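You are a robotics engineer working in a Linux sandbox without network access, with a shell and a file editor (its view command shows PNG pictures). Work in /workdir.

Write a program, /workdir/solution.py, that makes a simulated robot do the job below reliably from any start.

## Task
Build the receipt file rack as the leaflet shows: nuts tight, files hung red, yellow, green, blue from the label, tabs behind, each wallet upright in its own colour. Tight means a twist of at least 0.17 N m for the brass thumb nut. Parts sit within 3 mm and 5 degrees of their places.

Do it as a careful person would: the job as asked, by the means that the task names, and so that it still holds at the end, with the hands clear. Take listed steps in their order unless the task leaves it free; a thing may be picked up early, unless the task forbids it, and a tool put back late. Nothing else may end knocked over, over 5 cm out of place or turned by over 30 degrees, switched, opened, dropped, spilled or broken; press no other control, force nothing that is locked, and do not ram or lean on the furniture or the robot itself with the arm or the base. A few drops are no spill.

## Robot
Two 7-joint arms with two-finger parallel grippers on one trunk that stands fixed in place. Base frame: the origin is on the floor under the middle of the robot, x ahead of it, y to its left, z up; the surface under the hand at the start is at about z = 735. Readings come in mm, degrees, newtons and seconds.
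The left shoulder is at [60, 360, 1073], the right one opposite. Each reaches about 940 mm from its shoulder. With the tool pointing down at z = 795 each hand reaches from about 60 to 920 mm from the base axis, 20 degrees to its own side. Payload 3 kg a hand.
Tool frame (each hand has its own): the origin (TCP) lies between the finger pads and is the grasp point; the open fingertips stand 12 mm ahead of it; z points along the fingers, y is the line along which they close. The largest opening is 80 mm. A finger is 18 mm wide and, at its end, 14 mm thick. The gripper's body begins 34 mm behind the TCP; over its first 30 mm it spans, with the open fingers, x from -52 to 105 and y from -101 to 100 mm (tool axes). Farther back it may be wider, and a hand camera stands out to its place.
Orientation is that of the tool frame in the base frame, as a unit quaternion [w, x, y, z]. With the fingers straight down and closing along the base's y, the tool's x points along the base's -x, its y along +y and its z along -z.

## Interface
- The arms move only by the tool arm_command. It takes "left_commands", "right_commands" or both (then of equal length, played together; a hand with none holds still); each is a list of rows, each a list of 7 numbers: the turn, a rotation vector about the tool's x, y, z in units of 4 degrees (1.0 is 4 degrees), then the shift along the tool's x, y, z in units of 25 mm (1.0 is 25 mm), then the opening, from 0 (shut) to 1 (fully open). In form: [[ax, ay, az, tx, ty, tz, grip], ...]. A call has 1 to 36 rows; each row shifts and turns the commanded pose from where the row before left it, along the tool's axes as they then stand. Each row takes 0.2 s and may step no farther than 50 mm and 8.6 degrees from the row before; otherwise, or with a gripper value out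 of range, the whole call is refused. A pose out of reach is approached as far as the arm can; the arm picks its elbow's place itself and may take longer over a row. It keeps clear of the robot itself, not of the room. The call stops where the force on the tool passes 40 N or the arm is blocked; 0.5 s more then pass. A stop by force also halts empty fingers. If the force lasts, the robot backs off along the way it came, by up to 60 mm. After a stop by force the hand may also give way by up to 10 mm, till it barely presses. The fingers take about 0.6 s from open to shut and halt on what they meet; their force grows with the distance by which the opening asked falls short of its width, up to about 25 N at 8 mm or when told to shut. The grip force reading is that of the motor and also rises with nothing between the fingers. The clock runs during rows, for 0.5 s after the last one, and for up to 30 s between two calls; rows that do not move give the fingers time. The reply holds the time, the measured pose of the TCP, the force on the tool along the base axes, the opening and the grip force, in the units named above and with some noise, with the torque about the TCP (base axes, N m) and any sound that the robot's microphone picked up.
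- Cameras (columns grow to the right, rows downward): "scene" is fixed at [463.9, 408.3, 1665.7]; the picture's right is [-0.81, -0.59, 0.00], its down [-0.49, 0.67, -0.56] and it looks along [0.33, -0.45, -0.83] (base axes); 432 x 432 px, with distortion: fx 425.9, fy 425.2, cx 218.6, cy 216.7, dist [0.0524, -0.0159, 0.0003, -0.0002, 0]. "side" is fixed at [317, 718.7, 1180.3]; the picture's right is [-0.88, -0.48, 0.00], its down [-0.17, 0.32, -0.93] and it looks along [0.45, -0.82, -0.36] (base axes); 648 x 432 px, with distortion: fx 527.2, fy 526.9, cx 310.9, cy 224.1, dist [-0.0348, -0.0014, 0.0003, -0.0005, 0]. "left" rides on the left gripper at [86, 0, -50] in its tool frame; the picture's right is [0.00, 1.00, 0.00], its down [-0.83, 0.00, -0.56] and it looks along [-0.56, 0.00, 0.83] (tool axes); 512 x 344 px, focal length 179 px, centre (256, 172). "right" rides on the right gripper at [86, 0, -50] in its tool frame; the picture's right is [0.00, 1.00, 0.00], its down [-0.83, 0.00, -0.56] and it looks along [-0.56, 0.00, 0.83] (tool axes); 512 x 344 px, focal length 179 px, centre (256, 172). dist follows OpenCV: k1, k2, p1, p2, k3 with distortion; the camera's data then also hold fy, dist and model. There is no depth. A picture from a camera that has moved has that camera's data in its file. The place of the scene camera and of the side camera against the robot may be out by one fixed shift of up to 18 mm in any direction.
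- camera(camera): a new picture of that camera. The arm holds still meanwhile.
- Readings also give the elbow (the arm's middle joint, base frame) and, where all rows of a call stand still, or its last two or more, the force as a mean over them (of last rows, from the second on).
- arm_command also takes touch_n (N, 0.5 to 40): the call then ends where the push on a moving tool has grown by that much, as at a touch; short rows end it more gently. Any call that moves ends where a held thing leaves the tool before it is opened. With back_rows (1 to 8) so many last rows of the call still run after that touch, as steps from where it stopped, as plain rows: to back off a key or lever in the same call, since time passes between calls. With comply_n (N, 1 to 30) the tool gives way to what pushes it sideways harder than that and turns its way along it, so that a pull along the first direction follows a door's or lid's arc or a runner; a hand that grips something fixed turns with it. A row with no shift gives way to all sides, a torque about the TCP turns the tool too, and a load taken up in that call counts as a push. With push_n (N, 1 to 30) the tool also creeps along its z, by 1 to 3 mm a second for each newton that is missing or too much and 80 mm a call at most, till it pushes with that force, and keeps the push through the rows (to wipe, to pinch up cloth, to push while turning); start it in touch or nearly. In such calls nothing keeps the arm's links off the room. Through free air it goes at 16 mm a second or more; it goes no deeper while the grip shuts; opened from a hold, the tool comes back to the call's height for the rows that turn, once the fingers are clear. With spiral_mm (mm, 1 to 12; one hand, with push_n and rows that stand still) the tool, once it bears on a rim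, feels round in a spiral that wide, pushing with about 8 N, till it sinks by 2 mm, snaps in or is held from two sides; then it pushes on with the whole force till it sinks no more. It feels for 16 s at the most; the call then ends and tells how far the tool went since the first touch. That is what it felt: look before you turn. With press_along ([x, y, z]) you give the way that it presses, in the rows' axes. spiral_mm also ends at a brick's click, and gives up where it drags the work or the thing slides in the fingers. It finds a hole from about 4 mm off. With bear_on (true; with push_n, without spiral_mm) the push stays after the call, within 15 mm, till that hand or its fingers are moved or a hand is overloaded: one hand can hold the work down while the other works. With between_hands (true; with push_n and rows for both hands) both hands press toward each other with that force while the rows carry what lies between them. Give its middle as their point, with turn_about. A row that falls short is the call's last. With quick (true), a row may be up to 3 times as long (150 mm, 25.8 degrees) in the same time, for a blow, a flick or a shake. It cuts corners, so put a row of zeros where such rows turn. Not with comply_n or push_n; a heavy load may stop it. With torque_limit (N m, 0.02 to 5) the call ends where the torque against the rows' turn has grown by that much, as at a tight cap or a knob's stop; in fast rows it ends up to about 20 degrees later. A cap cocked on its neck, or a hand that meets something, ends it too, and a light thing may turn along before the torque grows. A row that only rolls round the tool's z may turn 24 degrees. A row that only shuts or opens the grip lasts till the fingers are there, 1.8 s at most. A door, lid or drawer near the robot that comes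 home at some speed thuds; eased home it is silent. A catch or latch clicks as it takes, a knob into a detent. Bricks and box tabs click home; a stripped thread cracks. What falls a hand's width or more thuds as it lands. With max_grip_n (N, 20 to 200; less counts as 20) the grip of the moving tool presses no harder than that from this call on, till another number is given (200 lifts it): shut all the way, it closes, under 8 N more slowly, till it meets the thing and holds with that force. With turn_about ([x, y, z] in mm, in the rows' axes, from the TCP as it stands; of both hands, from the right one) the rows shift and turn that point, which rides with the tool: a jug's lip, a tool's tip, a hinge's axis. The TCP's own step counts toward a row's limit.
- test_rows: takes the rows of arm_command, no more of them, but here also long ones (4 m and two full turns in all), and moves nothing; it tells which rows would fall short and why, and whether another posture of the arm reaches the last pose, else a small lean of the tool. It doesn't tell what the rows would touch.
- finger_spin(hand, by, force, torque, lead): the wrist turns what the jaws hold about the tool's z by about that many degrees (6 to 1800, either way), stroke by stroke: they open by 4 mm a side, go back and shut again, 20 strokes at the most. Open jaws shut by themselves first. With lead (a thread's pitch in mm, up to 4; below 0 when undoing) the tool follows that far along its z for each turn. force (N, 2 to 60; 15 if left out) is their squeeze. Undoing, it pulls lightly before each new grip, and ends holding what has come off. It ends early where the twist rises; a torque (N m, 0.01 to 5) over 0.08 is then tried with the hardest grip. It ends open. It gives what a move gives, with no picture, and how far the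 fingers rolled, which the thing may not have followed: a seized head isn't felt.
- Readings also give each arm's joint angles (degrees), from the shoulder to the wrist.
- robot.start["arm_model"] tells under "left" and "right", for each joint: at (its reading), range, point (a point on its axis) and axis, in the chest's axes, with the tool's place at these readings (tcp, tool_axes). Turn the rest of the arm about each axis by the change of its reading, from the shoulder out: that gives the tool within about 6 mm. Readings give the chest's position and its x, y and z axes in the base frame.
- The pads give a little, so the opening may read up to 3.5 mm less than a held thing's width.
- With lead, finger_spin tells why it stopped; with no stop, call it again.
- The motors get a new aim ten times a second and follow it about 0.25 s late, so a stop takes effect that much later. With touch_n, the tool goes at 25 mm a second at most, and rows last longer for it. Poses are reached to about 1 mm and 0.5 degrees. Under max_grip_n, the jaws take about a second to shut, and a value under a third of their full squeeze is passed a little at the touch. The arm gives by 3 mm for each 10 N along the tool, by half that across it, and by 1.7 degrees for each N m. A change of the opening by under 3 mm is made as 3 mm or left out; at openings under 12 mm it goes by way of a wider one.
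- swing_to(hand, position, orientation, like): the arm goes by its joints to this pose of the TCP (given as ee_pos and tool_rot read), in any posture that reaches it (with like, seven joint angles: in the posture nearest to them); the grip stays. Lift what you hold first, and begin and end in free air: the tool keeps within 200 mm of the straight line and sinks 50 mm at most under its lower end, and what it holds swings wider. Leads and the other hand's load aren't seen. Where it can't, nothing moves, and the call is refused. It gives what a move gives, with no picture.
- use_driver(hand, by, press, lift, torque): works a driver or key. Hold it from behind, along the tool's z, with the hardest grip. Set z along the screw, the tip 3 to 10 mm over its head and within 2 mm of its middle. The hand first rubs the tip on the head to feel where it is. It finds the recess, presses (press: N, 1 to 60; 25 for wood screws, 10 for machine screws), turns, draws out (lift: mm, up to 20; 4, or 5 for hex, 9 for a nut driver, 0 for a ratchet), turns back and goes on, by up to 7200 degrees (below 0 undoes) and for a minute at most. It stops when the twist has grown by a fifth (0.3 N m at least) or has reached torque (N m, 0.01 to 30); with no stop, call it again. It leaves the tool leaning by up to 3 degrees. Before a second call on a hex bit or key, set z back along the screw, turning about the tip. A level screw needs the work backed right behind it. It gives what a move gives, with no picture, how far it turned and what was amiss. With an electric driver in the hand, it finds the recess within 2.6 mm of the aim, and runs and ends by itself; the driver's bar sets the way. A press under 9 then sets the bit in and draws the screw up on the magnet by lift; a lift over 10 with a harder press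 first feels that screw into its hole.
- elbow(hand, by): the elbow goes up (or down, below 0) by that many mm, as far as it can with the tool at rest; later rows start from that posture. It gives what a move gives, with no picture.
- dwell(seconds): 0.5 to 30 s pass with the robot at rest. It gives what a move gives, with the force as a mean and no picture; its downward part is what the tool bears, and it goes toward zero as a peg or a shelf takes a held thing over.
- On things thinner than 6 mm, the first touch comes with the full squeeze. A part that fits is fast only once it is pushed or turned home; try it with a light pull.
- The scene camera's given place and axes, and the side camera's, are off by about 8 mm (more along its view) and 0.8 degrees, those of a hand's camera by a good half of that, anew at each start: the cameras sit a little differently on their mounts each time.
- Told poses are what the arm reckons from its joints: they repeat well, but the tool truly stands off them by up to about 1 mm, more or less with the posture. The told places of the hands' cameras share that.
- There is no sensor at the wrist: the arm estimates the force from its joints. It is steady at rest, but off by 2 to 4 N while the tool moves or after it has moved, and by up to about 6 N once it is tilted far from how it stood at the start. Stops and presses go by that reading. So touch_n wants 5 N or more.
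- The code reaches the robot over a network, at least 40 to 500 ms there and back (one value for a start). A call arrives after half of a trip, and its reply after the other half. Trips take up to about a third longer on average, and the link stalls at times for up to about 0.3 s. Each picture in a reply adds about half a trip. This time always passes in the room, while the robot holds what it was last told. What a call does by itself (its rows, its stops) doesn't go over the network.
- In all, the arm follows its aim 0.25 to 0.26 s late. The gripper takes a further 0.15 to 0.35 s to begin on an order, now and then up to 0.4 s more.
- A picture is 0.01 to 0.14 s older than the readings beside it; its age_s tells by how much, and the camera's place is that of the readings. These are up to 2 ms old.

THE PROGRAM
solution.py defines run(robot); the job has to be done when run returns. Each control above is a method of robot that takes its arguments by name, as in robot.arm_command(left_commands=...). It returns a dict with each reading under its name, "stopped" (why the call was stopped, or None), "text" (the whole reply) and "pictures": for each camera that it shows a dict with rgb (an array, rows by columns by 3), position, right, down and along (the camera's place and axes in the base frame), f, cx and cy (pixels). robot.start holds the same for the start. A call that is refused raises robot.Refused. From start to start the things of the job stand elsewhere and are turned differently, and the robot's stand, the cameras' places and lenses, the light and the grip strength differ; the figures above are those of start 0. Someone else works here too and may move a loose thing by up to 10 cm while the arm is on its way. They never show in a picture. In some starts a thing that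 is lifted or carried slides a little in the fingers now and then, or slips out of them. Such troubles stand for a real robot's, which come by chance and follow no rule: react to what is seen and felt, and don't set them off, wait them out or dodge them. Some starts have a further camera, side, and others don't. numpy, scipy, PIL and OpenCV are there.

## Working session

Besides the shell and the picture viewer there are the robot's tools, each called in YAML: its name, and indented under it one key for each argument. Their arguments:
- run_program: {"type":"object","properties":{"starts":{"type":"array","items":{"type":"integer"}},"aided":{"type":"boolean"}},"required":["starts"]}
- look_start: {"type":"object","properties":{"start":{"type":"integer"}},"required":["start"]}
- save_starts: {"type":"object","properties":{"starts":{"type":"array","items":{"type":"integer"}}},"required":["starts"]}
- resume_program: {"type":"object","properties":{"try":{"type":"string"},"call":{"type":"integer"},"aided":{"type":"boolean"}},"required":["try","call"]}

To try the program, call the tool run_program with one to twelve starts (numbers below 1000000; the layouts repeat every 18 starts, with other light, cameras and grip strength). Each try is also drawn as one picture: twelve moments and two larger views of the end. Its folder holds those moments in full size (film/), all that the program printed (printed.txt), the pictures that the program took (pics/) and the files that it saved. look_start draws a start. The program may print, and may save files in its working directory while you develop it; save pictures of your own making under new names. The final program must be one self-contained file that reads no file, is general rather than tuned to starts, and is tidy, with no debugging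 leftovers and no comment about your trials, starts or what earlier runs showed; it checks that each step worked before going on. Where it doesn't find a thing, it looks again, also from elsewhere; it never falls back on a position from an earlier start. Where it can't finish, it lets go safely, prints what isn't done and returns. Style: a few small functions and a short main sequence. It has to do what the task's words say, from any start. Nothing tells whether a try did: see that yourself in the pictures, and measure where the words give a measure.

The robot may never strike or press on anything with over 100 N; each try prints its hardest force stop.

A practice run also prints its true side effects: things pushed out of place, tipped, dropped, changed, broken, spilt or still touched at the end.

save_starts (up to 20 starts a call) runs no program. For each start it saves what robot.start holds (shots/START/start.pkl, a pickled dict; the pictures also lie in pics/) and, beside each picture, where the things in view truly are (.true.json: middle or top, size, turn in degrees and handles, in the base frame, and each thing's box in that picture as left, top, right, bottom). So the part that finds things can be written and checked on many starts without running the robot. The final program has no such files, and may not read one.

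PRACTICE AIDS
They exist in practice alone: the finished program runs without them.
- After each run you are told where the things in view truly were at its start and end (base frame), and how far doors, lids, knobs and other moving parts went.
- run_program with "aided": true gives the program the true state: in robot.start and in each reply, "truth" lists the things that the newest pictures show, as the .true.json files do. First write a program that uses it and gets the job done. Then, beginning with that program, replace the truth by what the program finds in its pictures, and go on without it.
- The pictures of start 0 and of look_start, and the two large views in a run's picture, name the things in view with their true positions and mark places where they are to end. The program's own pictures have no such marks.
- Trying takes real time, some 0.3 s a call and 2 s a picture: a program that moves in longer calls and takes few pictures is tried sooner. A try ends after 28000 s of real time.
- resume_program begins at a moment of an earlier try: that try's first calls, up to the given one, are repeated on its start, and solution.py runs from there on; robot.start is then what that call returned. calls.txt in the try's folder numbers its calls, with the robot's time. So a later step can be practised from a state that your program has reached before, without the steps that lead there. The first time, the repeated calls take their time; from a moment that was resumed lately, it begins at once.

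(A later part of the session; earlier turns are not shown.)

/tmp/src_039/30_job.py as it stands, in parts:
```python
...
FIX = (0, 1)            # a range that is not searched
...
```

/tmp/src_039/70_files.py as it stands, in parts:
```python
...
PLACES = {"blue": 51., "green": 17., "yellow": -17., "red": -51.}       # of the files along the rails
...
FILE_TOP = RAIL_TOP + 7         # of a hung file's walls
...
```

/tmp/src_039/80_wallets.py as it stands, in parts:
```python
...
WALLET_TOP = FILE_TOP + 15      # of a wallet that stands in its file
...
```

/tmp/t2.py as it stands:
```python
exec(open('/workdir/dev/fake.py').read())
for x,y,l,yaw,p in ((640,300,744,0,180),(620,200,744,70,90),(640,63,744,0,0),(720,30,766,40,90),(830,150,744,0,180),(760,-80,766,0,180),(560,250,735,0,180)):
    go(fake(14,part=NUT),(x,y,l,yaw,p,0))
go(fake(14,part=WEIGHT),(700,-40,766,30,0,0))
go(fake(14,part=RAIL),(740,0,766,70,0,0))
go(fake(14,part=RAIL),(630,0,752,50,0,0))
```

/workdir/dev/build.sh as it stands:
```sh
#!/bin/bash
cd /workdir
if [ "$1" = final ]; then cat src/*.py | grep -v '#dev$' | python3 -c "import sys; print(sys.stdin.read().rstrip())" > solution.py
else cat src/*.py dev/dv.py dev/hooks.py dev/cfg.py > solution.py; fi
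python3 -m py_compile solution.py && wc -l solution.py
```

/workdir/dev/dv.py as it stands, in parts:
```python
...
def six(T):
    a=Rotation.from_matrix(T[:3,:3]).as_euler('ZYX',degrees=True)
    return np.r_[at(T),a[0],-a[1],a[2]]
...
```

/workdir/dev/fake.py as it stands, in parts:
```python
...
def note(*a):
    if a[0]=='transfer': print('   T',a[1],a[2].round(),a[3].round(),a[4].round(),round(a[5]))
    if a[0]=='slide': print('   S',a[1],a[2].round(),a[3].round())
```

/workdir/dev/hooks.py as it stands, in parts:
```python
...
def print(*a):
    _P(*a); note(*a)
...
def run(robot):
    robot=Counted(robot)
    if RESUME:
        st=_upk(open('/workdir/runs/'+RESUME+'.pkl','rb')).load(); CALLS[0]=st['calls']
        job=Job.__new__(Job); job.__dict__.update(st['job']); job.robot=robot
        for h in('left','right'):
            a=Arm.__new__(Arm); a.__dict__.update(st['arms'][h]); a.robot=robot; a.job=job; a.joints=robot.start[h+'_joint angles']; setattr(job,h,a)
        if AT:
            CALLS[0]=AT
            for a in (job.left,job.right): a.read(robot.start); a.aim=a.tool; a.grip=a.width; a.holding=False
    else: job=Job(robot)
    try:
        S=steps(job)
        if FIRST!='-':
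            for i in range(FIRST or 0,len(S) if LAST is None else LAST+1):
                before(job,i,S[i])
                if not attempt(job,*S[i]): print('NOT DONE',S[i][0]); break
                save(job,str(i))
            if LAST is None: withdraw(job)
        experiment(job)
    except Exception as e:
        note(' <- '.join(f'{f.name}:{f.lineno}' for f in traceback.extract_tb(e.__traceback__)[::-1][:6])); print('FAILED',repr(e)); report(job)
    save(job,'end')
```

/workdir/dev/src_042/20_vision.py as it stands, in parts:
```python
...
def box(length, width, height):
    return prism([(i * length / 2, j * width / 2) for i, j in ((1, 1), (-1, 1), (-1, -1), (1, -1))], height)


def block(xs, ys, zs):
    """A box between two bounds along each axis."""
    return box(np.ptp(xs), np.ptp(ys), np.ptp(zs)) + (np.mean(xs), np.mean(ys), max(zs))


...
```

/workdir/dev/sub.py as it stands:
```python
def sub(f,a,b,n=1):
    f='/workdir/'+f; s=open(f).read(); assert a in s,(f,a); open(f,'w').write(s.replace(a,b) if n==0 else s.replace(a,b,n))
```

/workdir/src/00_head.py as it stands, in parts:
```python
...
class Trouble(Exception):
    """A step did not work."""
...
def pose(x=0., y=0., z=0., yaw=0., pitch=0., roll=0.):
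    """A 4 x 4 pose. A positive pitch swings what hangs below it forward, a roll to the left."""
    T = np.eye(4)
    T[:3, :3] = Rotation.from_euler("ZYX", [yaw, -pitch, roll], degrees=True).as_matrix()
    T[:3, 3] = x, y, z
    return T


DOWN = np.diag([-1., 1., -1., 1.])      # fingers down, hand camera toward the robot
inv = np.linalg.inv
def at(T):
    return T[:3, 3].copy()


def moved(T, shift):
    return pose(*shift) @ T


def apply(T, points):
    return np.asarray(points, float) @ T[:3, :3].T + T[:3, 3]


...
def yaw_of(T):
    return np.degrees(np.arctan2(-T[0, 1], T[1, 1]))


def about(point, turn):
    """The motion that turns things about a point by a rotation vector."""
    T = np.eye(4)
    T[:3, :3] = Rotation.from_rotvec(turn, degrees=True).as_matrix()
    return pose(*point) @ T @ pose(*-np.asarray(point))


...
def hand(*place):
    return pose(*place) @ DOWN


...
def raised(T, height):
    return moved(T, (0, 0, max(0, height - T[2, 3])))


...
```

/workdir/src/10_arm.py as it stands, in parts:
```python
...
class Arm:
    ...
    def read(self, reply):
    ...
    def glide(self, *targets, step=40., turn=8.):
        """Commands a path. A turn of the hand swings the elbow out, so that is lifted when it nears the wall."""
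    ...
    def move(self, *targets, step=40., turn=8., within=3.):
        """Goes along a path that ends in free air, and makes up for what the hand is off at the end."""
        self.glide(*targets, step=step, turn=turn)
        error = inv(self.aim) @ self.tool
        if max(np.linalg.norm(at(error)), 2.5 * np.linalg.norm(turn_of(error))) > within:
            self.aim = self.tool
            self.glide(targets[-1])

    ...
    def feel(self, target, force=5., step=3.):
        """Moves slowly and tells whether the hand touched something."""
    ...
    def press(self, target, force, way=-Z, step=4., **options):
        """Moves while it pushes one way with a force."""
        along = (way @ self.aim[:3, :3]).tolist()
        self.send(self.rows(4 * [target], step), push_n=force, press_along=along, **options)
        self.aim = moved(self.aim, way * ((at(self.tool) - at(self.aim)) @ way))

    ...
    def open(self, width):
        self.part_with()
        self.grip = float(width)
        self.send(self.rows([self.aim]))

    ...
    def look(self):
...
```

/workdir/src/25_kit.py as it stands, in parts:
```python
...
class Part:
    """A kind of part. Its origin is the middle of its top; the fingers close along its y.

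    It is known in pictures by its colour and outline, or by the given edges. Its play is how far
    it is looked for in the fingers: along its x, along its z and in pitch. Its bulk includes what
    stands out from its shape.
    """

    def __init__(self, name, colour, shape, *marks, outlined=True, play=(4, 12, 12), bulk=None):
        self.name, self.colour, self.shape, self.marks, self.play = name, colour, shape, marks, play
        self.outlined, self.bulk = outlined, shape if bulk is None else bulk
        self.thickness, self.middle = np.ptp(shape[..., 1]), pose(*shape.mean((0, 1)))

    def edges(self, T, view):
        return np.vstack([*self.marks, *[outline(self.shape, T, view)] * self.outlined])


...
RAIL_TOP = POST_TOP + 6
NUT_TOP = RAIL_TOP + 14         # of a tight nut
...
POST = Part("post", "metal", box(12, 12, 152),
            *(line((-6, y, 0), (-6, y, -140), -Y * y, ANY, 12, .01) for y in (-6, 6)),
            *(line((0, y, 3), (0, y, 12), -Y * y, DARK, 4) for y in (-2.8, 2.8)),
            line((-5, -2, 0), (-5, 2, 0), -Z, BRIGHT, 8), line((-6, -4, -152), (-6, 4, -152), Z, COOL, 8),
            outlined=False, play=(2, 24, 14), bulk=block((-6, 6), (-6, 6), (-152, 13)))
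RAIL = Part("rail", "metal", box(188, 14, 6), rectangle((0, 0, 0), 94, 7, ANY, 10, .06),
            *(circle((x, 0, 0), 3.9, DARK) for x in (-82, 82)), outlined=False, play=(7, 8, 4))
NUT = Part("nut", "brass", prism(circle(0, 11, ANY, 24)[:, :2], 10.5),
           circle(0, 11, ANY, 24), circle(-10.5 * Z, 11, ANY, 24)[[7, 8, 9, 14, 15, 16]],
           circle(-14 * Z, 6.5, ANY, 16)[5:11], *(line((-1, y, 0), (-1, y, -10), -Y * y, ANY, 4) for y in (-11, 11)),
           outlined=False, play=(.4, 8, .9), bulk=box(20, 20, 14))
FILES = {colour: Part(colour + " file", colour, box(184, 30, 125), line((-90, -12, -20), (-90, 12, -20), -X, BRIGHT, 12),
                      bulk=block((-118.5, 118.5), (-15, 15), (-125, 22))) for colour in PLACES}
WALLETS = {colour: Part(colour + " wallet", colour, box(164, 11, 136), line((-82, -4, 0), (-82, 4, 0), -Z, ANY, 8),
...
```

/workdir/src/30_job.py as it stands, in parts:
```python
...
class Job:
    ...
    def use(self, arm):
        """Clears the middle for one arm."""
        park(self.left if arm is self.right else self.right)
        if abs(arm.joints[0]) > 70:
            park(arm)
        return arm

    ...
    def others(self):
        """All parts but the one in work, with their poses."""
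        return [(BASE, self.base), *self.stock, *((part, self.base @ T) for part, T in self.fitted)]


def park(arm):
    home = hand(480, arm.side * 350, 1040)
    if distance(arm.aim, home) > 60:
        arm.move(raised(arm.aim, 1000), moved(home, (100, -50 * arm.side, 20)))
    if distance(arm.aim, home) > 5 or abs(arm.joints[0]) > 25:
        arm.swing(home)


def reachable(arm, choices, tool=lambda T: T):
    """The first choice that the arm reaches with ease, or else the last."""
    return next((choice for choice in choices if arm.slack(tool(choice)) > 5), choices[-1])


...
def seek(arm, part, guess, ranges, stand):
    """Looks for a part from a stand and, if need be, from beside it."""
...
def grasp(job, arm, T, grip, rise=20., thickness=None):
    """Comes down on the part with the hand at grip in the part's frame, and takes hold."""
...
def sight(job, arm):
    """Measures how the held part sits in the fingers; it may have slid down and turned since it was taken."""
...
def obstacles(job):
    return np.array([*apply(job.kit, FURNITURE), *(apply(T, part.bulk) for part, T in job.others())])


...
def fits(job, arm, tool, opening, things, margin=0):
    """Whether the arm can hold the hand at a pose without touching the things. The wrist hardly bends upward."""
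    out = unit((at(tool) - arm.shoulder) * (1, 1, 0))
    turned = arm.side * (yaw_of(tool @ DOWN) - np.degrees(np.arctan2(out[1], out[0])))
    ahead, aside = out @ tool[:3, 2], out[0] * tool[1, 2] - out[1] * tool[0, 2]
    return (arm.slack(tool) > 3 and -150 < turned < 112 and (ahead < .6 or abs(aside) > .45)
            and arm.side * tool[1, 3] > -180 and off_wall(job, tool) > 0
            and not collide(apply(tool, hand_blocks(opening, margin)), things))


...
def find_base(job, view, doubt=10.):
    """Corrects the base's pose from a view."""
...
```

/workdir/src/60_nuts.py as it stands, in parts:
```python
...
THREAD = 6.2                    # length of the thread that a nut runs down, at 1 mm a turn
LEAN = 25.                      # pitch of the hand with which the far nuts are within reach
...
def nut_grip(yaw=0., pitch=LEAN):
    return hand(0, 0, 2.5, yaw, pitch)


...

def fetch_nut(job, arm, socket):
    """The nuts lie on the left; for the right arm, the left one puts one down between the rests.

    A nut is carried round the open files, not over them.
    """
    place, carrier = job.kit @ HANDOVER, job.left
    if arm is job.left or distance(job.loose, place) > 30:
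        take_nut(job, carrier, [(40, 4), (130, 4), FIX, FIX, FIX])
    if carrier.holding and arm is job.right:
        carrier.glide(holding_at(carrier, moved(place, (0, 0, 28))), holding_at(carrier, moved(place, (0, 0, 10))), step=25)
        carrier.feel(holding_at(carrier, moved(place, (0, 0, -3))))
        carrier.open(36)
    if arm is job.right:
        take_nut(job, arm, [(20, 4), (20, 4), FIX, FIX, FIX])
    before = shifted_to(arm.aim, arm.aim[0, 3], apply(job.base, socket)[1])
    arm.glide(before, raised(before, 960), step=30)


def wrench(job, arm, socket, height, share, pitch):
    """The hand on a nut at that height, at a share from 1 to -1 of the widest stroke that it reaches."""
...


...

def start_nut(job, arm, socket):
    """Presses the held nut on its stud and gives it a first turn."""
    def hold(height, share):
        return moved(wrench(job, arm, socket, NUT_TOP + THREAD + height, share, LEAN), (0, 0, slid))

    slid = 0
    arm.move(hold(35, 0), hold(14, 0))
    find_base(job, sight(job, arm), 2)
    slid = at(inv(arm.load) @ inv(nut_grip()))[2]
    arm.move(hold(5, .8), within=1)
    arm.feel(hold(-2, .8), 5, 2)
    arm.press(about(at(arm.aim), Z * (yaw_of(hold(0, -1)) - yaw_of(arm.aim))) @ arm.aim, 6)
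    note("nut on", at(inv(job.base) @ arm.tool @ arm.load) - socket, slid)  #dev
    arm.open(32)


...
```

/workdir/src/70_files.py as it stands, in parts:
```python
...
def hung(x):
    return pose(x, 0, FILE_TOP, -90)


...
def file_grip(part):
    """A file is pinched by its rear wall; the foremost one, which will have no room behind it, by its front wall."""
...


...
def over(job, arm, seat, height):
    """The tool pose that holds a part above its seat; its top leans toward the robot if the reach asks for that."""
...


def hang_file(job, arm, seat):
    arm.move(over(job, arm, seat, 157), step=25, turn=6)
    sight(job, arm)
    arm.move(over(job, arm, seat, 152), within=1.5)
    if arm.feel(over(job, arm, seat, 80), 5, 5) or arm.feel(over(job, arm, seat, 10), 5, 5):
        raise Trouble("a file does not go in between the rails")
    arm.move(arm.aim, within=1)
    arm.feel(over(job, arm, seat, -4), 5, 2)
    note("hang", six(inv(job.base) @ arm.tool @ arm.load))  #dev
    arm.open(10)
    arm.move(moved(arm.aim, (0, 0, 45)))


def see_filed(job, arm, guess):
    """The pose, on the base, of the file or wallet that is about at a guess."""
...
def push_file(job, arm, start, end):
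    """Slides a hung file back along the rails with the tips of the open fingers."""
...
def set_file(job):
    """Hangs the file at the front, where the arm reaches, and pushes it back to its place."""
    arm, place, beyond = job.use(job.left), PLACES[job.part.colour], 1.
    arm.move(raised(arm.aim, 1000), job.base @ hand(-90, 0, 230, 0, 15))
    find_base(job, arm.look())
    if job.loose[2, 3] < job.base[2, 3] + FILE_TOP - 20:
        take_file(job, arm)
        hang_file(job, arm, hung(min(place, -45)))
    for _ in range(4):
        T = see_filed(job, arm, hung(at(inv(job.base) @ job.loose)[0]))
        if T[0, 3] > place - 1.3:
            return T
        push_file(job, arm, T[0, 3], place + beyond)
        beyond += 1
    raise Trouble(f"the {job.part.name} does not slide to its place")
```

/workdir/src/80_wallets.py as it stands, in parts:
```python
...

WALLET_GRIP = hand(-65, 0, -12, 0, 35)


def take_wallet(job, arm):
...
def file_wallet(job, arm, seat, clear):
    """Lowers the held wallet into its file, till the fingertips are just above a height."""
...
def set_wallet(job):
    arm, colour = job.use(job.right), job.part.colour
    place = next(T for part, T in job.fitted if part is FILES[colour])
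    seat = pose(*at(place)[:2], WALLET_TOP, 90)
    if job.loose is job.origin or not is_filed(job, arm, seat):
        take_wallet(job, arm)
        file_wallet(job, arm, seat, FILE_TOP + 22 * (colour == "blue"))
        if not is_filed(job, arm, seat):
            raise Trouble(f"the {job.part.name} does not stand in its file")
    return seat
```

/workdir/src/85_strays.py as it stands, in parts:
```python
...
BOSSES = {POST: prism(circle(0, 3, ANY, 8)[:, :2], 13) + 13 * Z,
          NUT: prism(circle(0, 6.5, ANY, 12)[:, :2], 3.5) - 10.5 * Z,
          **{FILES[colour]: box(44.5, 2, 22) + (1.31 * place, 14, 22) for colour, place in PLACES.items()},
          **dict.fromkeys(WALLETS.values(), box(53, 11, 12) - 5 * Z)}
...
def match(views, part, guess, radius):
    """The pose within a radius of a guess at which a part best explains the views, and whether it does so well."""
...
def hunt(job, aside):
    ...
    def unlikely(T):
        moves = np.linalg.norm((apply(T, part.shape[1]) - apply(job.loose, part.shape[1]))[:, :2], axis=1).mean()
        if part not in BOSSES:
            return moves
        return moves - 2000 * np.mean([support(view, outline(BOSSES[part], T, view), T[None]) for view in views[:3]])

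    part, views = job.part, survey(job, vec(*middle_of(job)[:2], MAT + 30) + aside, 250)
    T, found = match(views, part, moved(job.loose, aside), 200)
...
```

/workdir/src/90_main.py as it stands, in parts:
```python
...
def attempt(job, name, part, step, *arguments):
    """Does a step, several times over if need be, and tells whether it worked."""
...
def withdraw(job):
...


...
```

View /workdir/v/a.png

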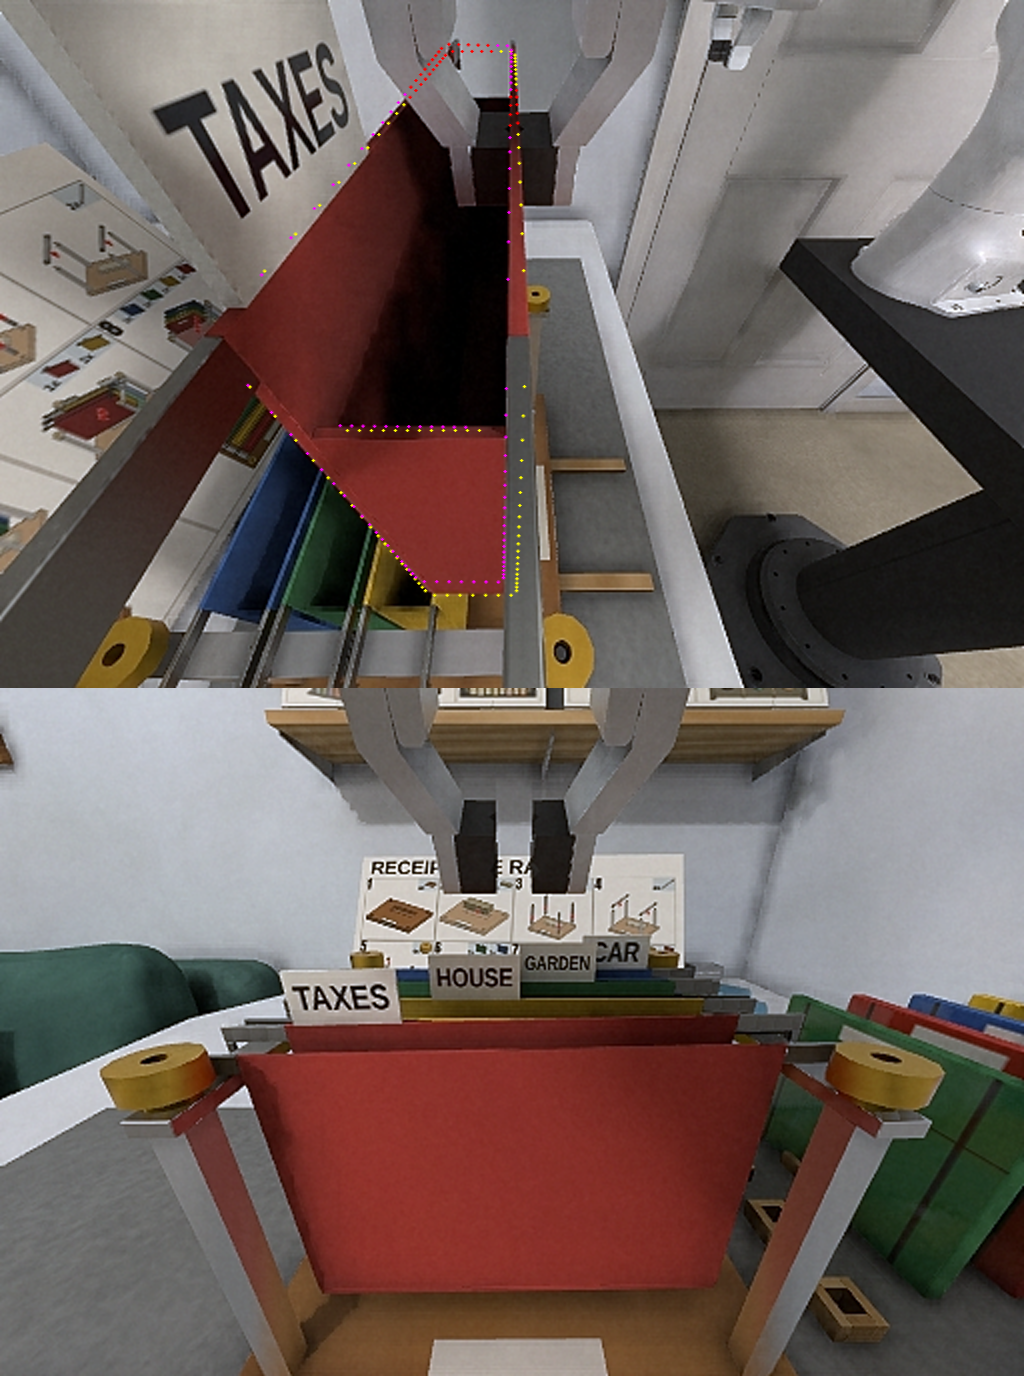

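View /workdir/runs/049_start80/film.png

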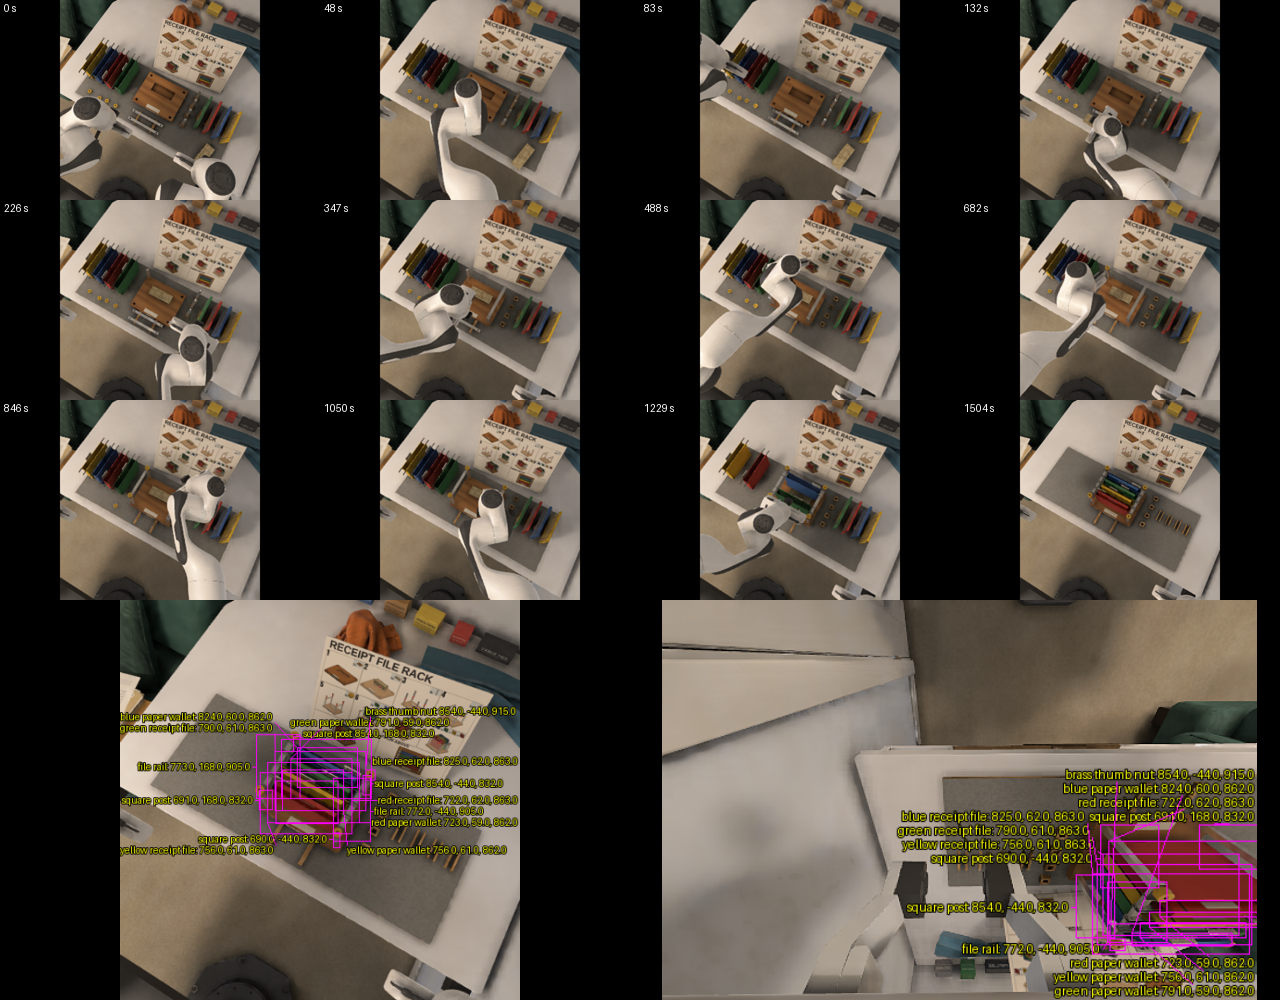

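```bash
cd /workdir; python3 - <<'E'
import sys; sys.path.insert(0,'dev')
from sub import sub
# parts made of boxes
sub('src/25_kit.py','''    it is looked for in the fingers: along its x, along its z and in pitch. Its bulk includes what
    stands out from its shape.
    """

    def __init__(self, name, colour, shape, *marks, outlined=True, play=(4, 12, 12), bulk=None):
        self.name, self.colour, self.shape, self.marks, self.play = name, colour, shape, marks, play
        self.outlined, self.bulk = outlined, shape if bulk is None else bulk
''','''    it is looked for in the fingers: along its x, along its z and in pitch. Its boxes also cover
    what stands out from its shape, and its bulk is one box round them.
    """

    def __init__(self, name, colour, shape, *marks, outlined=True, play=(4, 12, 12), boxes=None):
        self.name, self.colour, self.shape, self.marks, self.play = name, colour, shape, marks, play
        self.outlined, self.boxes = outlined, boxes or [shape]
        self.bulk = block(*np.quantile(self.boxes, (0, 1), (0, 1, 2)).T)
''')
sub('src/25_kit.py',"bulk=block((-6, 6), (-6, 6), (-152, 13)))","boxes=[box(12, 12, 165) + 13 * Z])")
sub('src/25_kit.py',"bulk=box(20, 20, 14))","boxes=[box(20, 20, 14)])")
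sub('src/25_kit.py',"bulk=block((-118.5, 118.5), (-15, 15), (-125, 22))) for","boxes=[box(184, 30, 125), box(237, 30, 34) + 22 * Z]) for")
sub('src/30_job.py',"*(apply(T, part.bulk) for part, T in job.others())])","*(box for part, T in job.others() for box in apply(T, part.boxes))])")
sub('src/30_job.py','''        arm.move(raised(arm.aim, 1000), moved(home, (100, -50 * arm.side, 20)))
''','''        try:
            arm.move(raised(arm.aim, 1000), moved(home, (100, -50 * arm.side, 20)))
        except Trouble:
            if arm.tool[2, 3] < 970:
                raise
''')
sub('src/30_job.py','''    turned = arm.side * (yaw_of(tool @ DOWN) - np.degrees(np.arctan2(out[1], out[0])))
''','''    turned = arm.side * (yaw_of(tool) - np.degrees(np.arctan2(out[1], out[0])))
''')
sub('src/30_job.py',"-150 < turned < 112 and","-125 < turned < 112 and")
# studs
sub('src/60_nuts.py','''def start_nut(job, arm, socket):
    """Presses the held nut on its stud and gives it a first turn."""
    def hold(height, share):
        return moved(wrench(job, arm, socket, NUT_TOP + THREAD + height, share, LEAN), (0, 0, slid))

    slid = 0
    arm.move(hold(35, 0), hold(14, 0))
    find_base(job, sight(job, arm), 2)
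    slid = at(inv(arm.load) @ inv(nut_grip()))[2]
    arm.move(hold(5, .8), within=1)
    arm.feel(hold(-2, .8), 5, 2)
    arm.press(about(at(arm.aim), Z * (yaw_of(hold(0, -1)) - yaw_of(arm.aim))) @ arm.aim, 6)
    note("nut on", at(inv(job.base) @ arm.tool @ arm.load) - socket, slid)  #dev
    arm.open(32)
''','''def find_stud(job, arm, socket):
    """Where on the base a stud stands. A loose post leans in its socket, and takes the rail along."""
    rail, arm.grip = job.base @ pose(0, socket[1], RAIL_TOP), 80.
    stand = job.base @ hand(.4 * socket[0] - 30, socket[1], RAIL_TOP + 75)
    job.use(arm).move(raised(arm.aim, 980), stand)
    find_base(job, arm.look(), 2)
    T = seek(arm, RAIL, rail, [(6, 1), (6, 1), FIX, (3, 1), FIX], stand)
    return apply(inv(job.base) @ T, (socket[0], 0, -RAIL_TOP))


def start_nut(job, arm, socket, stud):
    """Presses the held nut on its stud, gives it a first turn, and draws the post upright with it."""
    def hold(height, share):
        return moved(wrench(job, arm, stud, NUT_TOP + THREAD + height, share, LEAN), (0, 0, slid))

    slid = 0
    arm.move(hold(35, 0), hold(14, 0))
    sight(job, arm)
    slid = at(inv(arm.load) @ inv(nut_grip()))[2]
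    arm.move(hold(5, .8), within=1)
    arm.feel(hold(-2, .8), 5, 2)
    arm.look()  #dev
    arm.press(about(at(arm.aim), Z * (yaw_of(hold(0, -1)) - yaw_of(arm.aim))) @ arm.aim, 6)
    note("nut on", stud - socket, at(inv(job.base) @ arm.tool @ arm.load) - stud, slid)  #dev
    arm.glide(moved(arm.aim, socket - stud), step=2)
    arm.open(32)
''')
sub('src/60_nuts.py','''        fetch_nut(job, arm, socket)
        start_nut(job, arm, socket)
''','''        stud = find_stud(job, arm, socket)
        fetch_nut(job, arm, socket)
        start_nut(job, arm, socket, stud)
''')
# flips of a nut
sub('src/85_strays.py','''        if part not in BOSSES:
            return moves
        return moves - 2000 *''','''        if part not in BOSSES:
            return moves
        if part is NUT and abs(T[2, 2]) > .9:
            return np.abs(obstacles(job)[..., 2].max((1, 2)) - apply(T, (0, 0, -7))[2] + 7).min()
        return moves - 2000 *''')
E
grep -n "def yaw_of" -A2 src/00_head.py; python3 - <<'E'
exec(open('/workdir/dev/env.py').read())
for p in (POST,NUT,FILES['red'],RAIL): print(p.name,p.bulk.min((0,1)),p.bulk.max((0,1)))
print(yaw_of(hand(0,0,0,30,20)),yaw_of(hand(0,0,0,30,20)@DOWN))
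E
```

```text
65:def yaw_of(T):
66-    return np.degrees(np.arctan2(-T[0, 1], T[1, 1]))
67-
post [  -6.   -6. -152.] [ 6.  6. 13.]
nut [-10. -10. -14.] [10. 10.  0.]
red file [-118.5  -15.  -125. ] [118.5  15.   22. ]
rail [-94.  -7.  -6.] [94.  7.  0.]
29.999999999999996 29.999999999999996
```

```bash
cd /workdir; python3 - <<'E'
import sys; sys.path.insert(0,'dev')
from sub import sub
sub('src/70_files.py','''def hang_file(job, arm, seat):
    arm.move(over(job, arm, seat, 157), step=25, turn=6)
    sight(job, arm)
    arm.move(over(job, arm, seat, 152), within=1.5)
    if arm.feel(over(job, arm, seat, 80), 5, 5) or arm.feel(over(job, arm, seat, 10), 5, 5):
        raise Trouble("a file does not go in between the rails")
    arm.move(arm.aim, within=1)
    arm.feel(over(job, arm, seat, -4), 5, 2)
    note("hang", six(inv(job.base) @ arm.tool @ arm.load))  #dev
    arm.open(10)
    arm.move(moved(arm.aim, (0, 0, 45)))
''','''def rest_file(job, arm, seat):
    arm.move(over(job, arm, seat, 10), within=1)
    arm.feel(over(job, arm, seat, -6), 5, 2)
    note("hang", six(inv(job.base) @ arm.tool @ arm.load))  #dev
    arm.open(10)
    arm.move(moved(arm.aim, (0, 0, 45)))


def hang_file(job, arm, seat):
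    arm.move(over(job, arm, seat, 157), step=25, turn=6)
    sight(job, arm)
    arm.move(over(job, arm, seat, 152), within=1.5)
    if arm.feel(over(job, arm, seat, 80), 5, 5) or arm.feel(over(job, arm, seat, 10), 5, 5):
        raise Trouble("a file does not go in between the rails")
    rest_file(job, arm, seat)


def rehang_file(job, arm, T, seat):
    """Lifts a file that hangs off its place, perhaps with its hooks on top of a rail, and lets it down again."""
    grip, arm.grip = file_grip(job.part), 10.
    arm.move(raised(T @ grip, arm.aim[2, 3]))
    grasp(job, arm, T, grip, 45, 2)
    arm.glide(moved(arm.aim, (0, 0, 10)), step=5)
    rest_file(job, arm, seat)
''')
sub('src/70_files.py','''    arm, place, beyond = job.use(job.left), PLACES[job.part.colour], 1.
''','''    arm, place, beyond = job.use(job.left), PLACES[job.part.colour], 1.
    front = hung(min(place, -45))
''')
sub('src/70_files.py','''        hang_file(job, arm, hung(min(place, -45)))
    for _ in range(4):
        T = see_filed(job, arm, hung(at(inv(job.base) @ job.loose)[0]))
        if T[0, 3] > place - 1.3:
            return T
        push_file(job, arm, T[0, 3], place + beyond)
        beyond += 1
''','''        hang_file(job, arm, front)
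    for _ in range(7):
        T = see_filed(job, arm, hung(at(inv(job.base) @ job.loose)[0]))
        if T[0, 3] < -35 and max(abs(T[1, 3]), T[0, 3] - place) > 2:
            rehang_file(job, arm, job.base @ T, front)
        elif T[0, 3] < place - 1.3:
            push_file(job, arm, T[0, 3], place + beyond)
            beyond += 1
        else:
            return T
''')
sub('src/80_wallets.py','''    seat = pose(*at(place)[:2], WALLET_TOP, 90)
''','''    seat = pose(place[0, 3], place[1, 3] / 2, WALLET_TOP, 90)
''')
sub('src/80_wallets.py','''        file_wallet(job, arm, seat, FILE_TOP + 22 * (colour == "blue"))
''','''        file_wallet(job, arm, moved(seat, CREEP * Y), FILE_TOP + 22 * (colour == "blue"))
''')
sub('src/80_wallets.py','''WALLET_GRIP = hand(-65, 0, -12, 0, 35)
''','''WALLET_GRIP = hand(-65, 0, -12, 0, 35)
CREEP = 1.3         # a wallet that is held at one end settles that far toward it
''')
E
timeout 500 python3 /tmp/t2.py; dev/s.sh 049_start63 600 652 220 | grep -v "TRUTH\|REPORT" | tail -22
```

```text
-- nut [640. 300. 749. 180.  -0. 180.] 7 yb 14.0
   T left [635. 314. 760.   0.  25.   0.] [605.  14. 760.   0.  25.   0.] [  5.   0. -16.] 782
   T left [610.   9. 760. -90. -25.  -0.] [602.  14. 764.   0.  43.   0.] [ -5.   0. -16.] 835
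   T right [601.  14. 762.   0.  45.   0.] [614.  14. 768.   0. -20.   0.] [8. 0. 3.] 862
   ready 2.9
-- nut [620. 200. 754.  70.  90.   0.] 7 yb 14.0
   S left [617. 215. 777.   0.  -0.   0.] [  -0. -183.    0.]
   T left [ 619.   28.  762. -110.  -20.   -0.] [604.  14. 762.   0.  45.   0.] [-8.  0. -2.] 912
   ready 7.2
-- nut [640.  63. 753.   0.  -0.   0.] 7 yb 14.0
   T right [639.  77. 766.  15.   5.   0.] [609.  14. 766.   0.   5.   0.] [-1.  0.  8.] 891
   ready 0.4
-- nut [720.  30. 776.  40.  90.   0.] 7 yb 14.0
   T right [714.  39. 788.  40.  15.   0.] [598.  14. 763.   0.  37.   0.] [12.  0.  3.] 913
   T right [601.  14. 762.   0.  45.   0.] [614.  14. 768.   0. -20.   0.] [8. 0. 3.] 862
   ready 1.8
-- nut [830. 150. 749. 180.  -0. 180.] 7 yb 14.0
   X the nut lies where the hands cannot get at it 3.7
-- nut [760. -80. 771. 180.  -0. 180.] 7 yb 14.0
   X the nut lies where the hands cannot get at it 15.7
-- nut [560. 250. 740. 180.  -0. 180.] 7 yb 14.0
   T left [560. 264. 748.   0.  -0.   0.] [610.  14. 757.   0.  -0.   0.] [  0.   0. -13.] 770
   T left [610.   9. 760. -90. -25.  -0.] [602.  14. 764.   0.  43.   0.] [ -5.   0. -16.] 835
   T right [601.  14. 762.   0.  45.   0.] [614.  14. 768.   0. -20.   0.] [8. 0. 3.] 862
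   ready 2.4
-- weight [700. -40. 781.  30.  -0.   0.] 0 yb 14.0
   T right [700. -26. 790.  30.  -0.   0.] [ 635. -256.  768.    0.   -0.    0.] [ 0.  0. -6.] 943
   ready 0.1
-- rail [740.   0. 769.  70.  -0.   0.] 5 yb 14.0
   T right [740.  14. 780.  70.  -0.   0.] [610.  14. 766.  90.  -0.   0.] [0. 0. 8.] 941
   ready 0.2
-- rail [630.   0. 755.  50.  -0.   0.] 5 yb 14.0
   T right [611.  -9. 766.  50.  -0.   0.] [610. -16. 766.  90.  -0.   0.] [-30.   0.   8.] 891
   ready 0.1
[609] match nut [603, 606, 609] [ 846.71 -145.15  751.82  169.85   89.12  167.58] 1.0 0.98 0.66
[618] match nut [612, 615, 618, 603, 606, 609] [ 844.71 -144.59  755.47   32.89   89.68  -49.61] 1.0 0.99 0.77
[618] flips [-860.79 -850.94 -435.58 -429.14]
[618] hunted nut [ 839.68 -143.08  755.49   72.52   74.75  -89.21] 89.79
[619]    TEXT right hand out of reach, approached as far as the arm can: row 3 (row 3: the arm is stretched; short by 12.0 mm and 0.0 degrees)
[619] the far right nut: the right arm cannot reach that far
[619]   where send:171 <- _logged:1785 <- glide:182 <- move:191 <- park:606 <- recover:1638 <- attempt:1687
[624] swing right [-0.09  0.04 -0.26] 0.26 [1.0, -19.8, 0.3, 144.6, 0.3, 55.2, 1.2]
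[624] the far right nut: no place is free to look from
[624]   where look_from:1334 <- survey:1341 <- hunt:1398 <- recover:1631 <- attempt:1687
[636] match nut [630, 633, 636] [ 847.59 -145.56  751.35 -169.7    89.66  150.61] 1.0 1.0 0.62
[645] match nut [639, 642, 645, 630, 633, 636] [ 845.67 -144.77  753.98  -10.     88.     -4.87] 1.0 0.99 0.71
[645] flips [-889.18 -877.42 -487.92 -480.24]
[645] hunted nut [ 840.6  -143.43  754.16   67.84   74.7   -82.44] 88.01
[646]    TEXT right hand out of reach, approached as far as the arm can: row 3 (row 3: the arm is stretched; short by 12.0 mm and 0.0 degrees)
[646] the far right nut: the right arm cannot reach that far
[646]   where send:171 <- _logged:1785 <- glide:182 <- move:191 <- park:606 <- recover:1638 <- attempt:1687
[647] NOT DONE the far right nut
[651] swing right [-0.09  0.04  0.14] 0.28 [0.9, -19.9, 0.5, 144.7, 0.0, 55.1, 1.5]
[652] == checkpoint end call 652 t 1135.0
```

```bash
cd /workdir; python3 - <<'E'
import sys; sys.path.insert(0,'dev')
from sub import sub
sub('src/30_job.py','''        try:
            arm.move(raised(arm.aim, 1000), moved(home''','''        up = reachable(arm, [moved(raised(arm.aim, 1000), (-back, 0, 0)) for back in range(0, 50, 5)])
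        try:
            arm.move(up, moved(home''')
E
python3 - <<'E'
import glob,re,numpy as np
for d in sorted(glob.glob('/workdir/runs/049*'))+sorted(glob.glob('/workdir/runs/042*'))+sorted(glob.glob('/workdir/runs/041*')):
    out=[];n=0
    for l in open(d+'/log.txt'):
        m=re.match(r'\[(\d+)\] sight (.*?) \d+ \[(.*)\]',l)
        if m:
            n+=1;x=np.array(m[3].split(),float)
            if abs(x[2])>3.2 or abs(x[4])>2.5: out.append(f'{m[2]}:{x[2]:.0f}/{x[4]:.0f}')
        m=re.match(r'\[(\d+)\] LOST (.*?) \[',l)
        if m: out.append('LOST '+m[2])
    print(d[-11:],n,out)
E
```

```text
049_start63 11 ['post:-9/-1', 'LOST nut']
049_start64 10 []
049_start65 20 []
049_start66 20 []
049_start67 20 []
049_start70 11 []
049_start71 11 []
049_start72 20 []
049_start75 20 []
049_start80 20 []
042_start46 20 []
042_start47 10 []
042_start48 5 ['LOST weight', 'weight:-5/-2', 'post:1/-3', 'post:1/-4', 'post:0/-3']
042_start51 2 ['post:2/-3', 'LOST post']
042_start53 20 []
042_start54 5 ['LOST post']
042_start56 21 ['post:-1/-3', 'red wallet:6/4']
042_start57 5 ['post:2/-4']
042_start58 19 ['yellow file:-4/-0', 'blue wallet:4/3', 'LOST red wallet']
042_start62 10 ['post:0/-3']
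/041_start0 6 ['post:2/-3', 'LOST post']
041_start17 10 ['LOST post', 'LOST post', 'LOST post', 'post:-8/1', 'post:-14/-5', 'LOST rail']
041_start26 1 ['LOST post']
/041_start3 5 ['LOST post', 'LOST post', 'LOST post', 'post:-6/1', 'LOST post']
/041_start4 3 ['LOST post', 'post:-6/1', 'LOST post']
/041_start6 1 ['LOST post', 'LOST post', 'LOST post']
/041_start7 1 ['LOST post']
/041_start8 3 ['LOST weight', 'post:-17/-0', 'LOST post']
```

```bash
cd /workdir; python3 - <<'E'
import sys; sys.path.insert(0,'dev')
from sub import sub
sub('dev/hooks.py',"""                if not attempt(job,*S[i]): print('NOT DONE',S[i][0]); break
""","""                if i>18 and not any(p is FILES[S[i][1].colour] for p,_ in job.fitted): continue
                if not attempt(job,*S[i]):
                    print('NOT DONE',S[i][0])
                    if i<15: break
                    withdraw(job); job.stock.append((job.part,job.loose))
""")
E
cat > dev/cfg.py <<'E'
N=int(os.getcwd().split('start')[-1]); RNG=np.random.default_rng(N)
PLAN={**dict.fromkeys((81,82,83,84),(5,6,7,8)),**dict.fromkeys((85,88,90),(4,9,10,11,12,13,14)),**dict.fromkeys((86,87,89,92,98),range(15,23))}[N]
LAST=max(PLAN) if max(PLAN)<22 else None
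def before(job,i,step):
    DROP[:]=[int(RNG.integers(2,19)),step[1].name] if i in PLAN else [None,'']
E
dev/build.sh dev
```

```text
1884 solution.py
```

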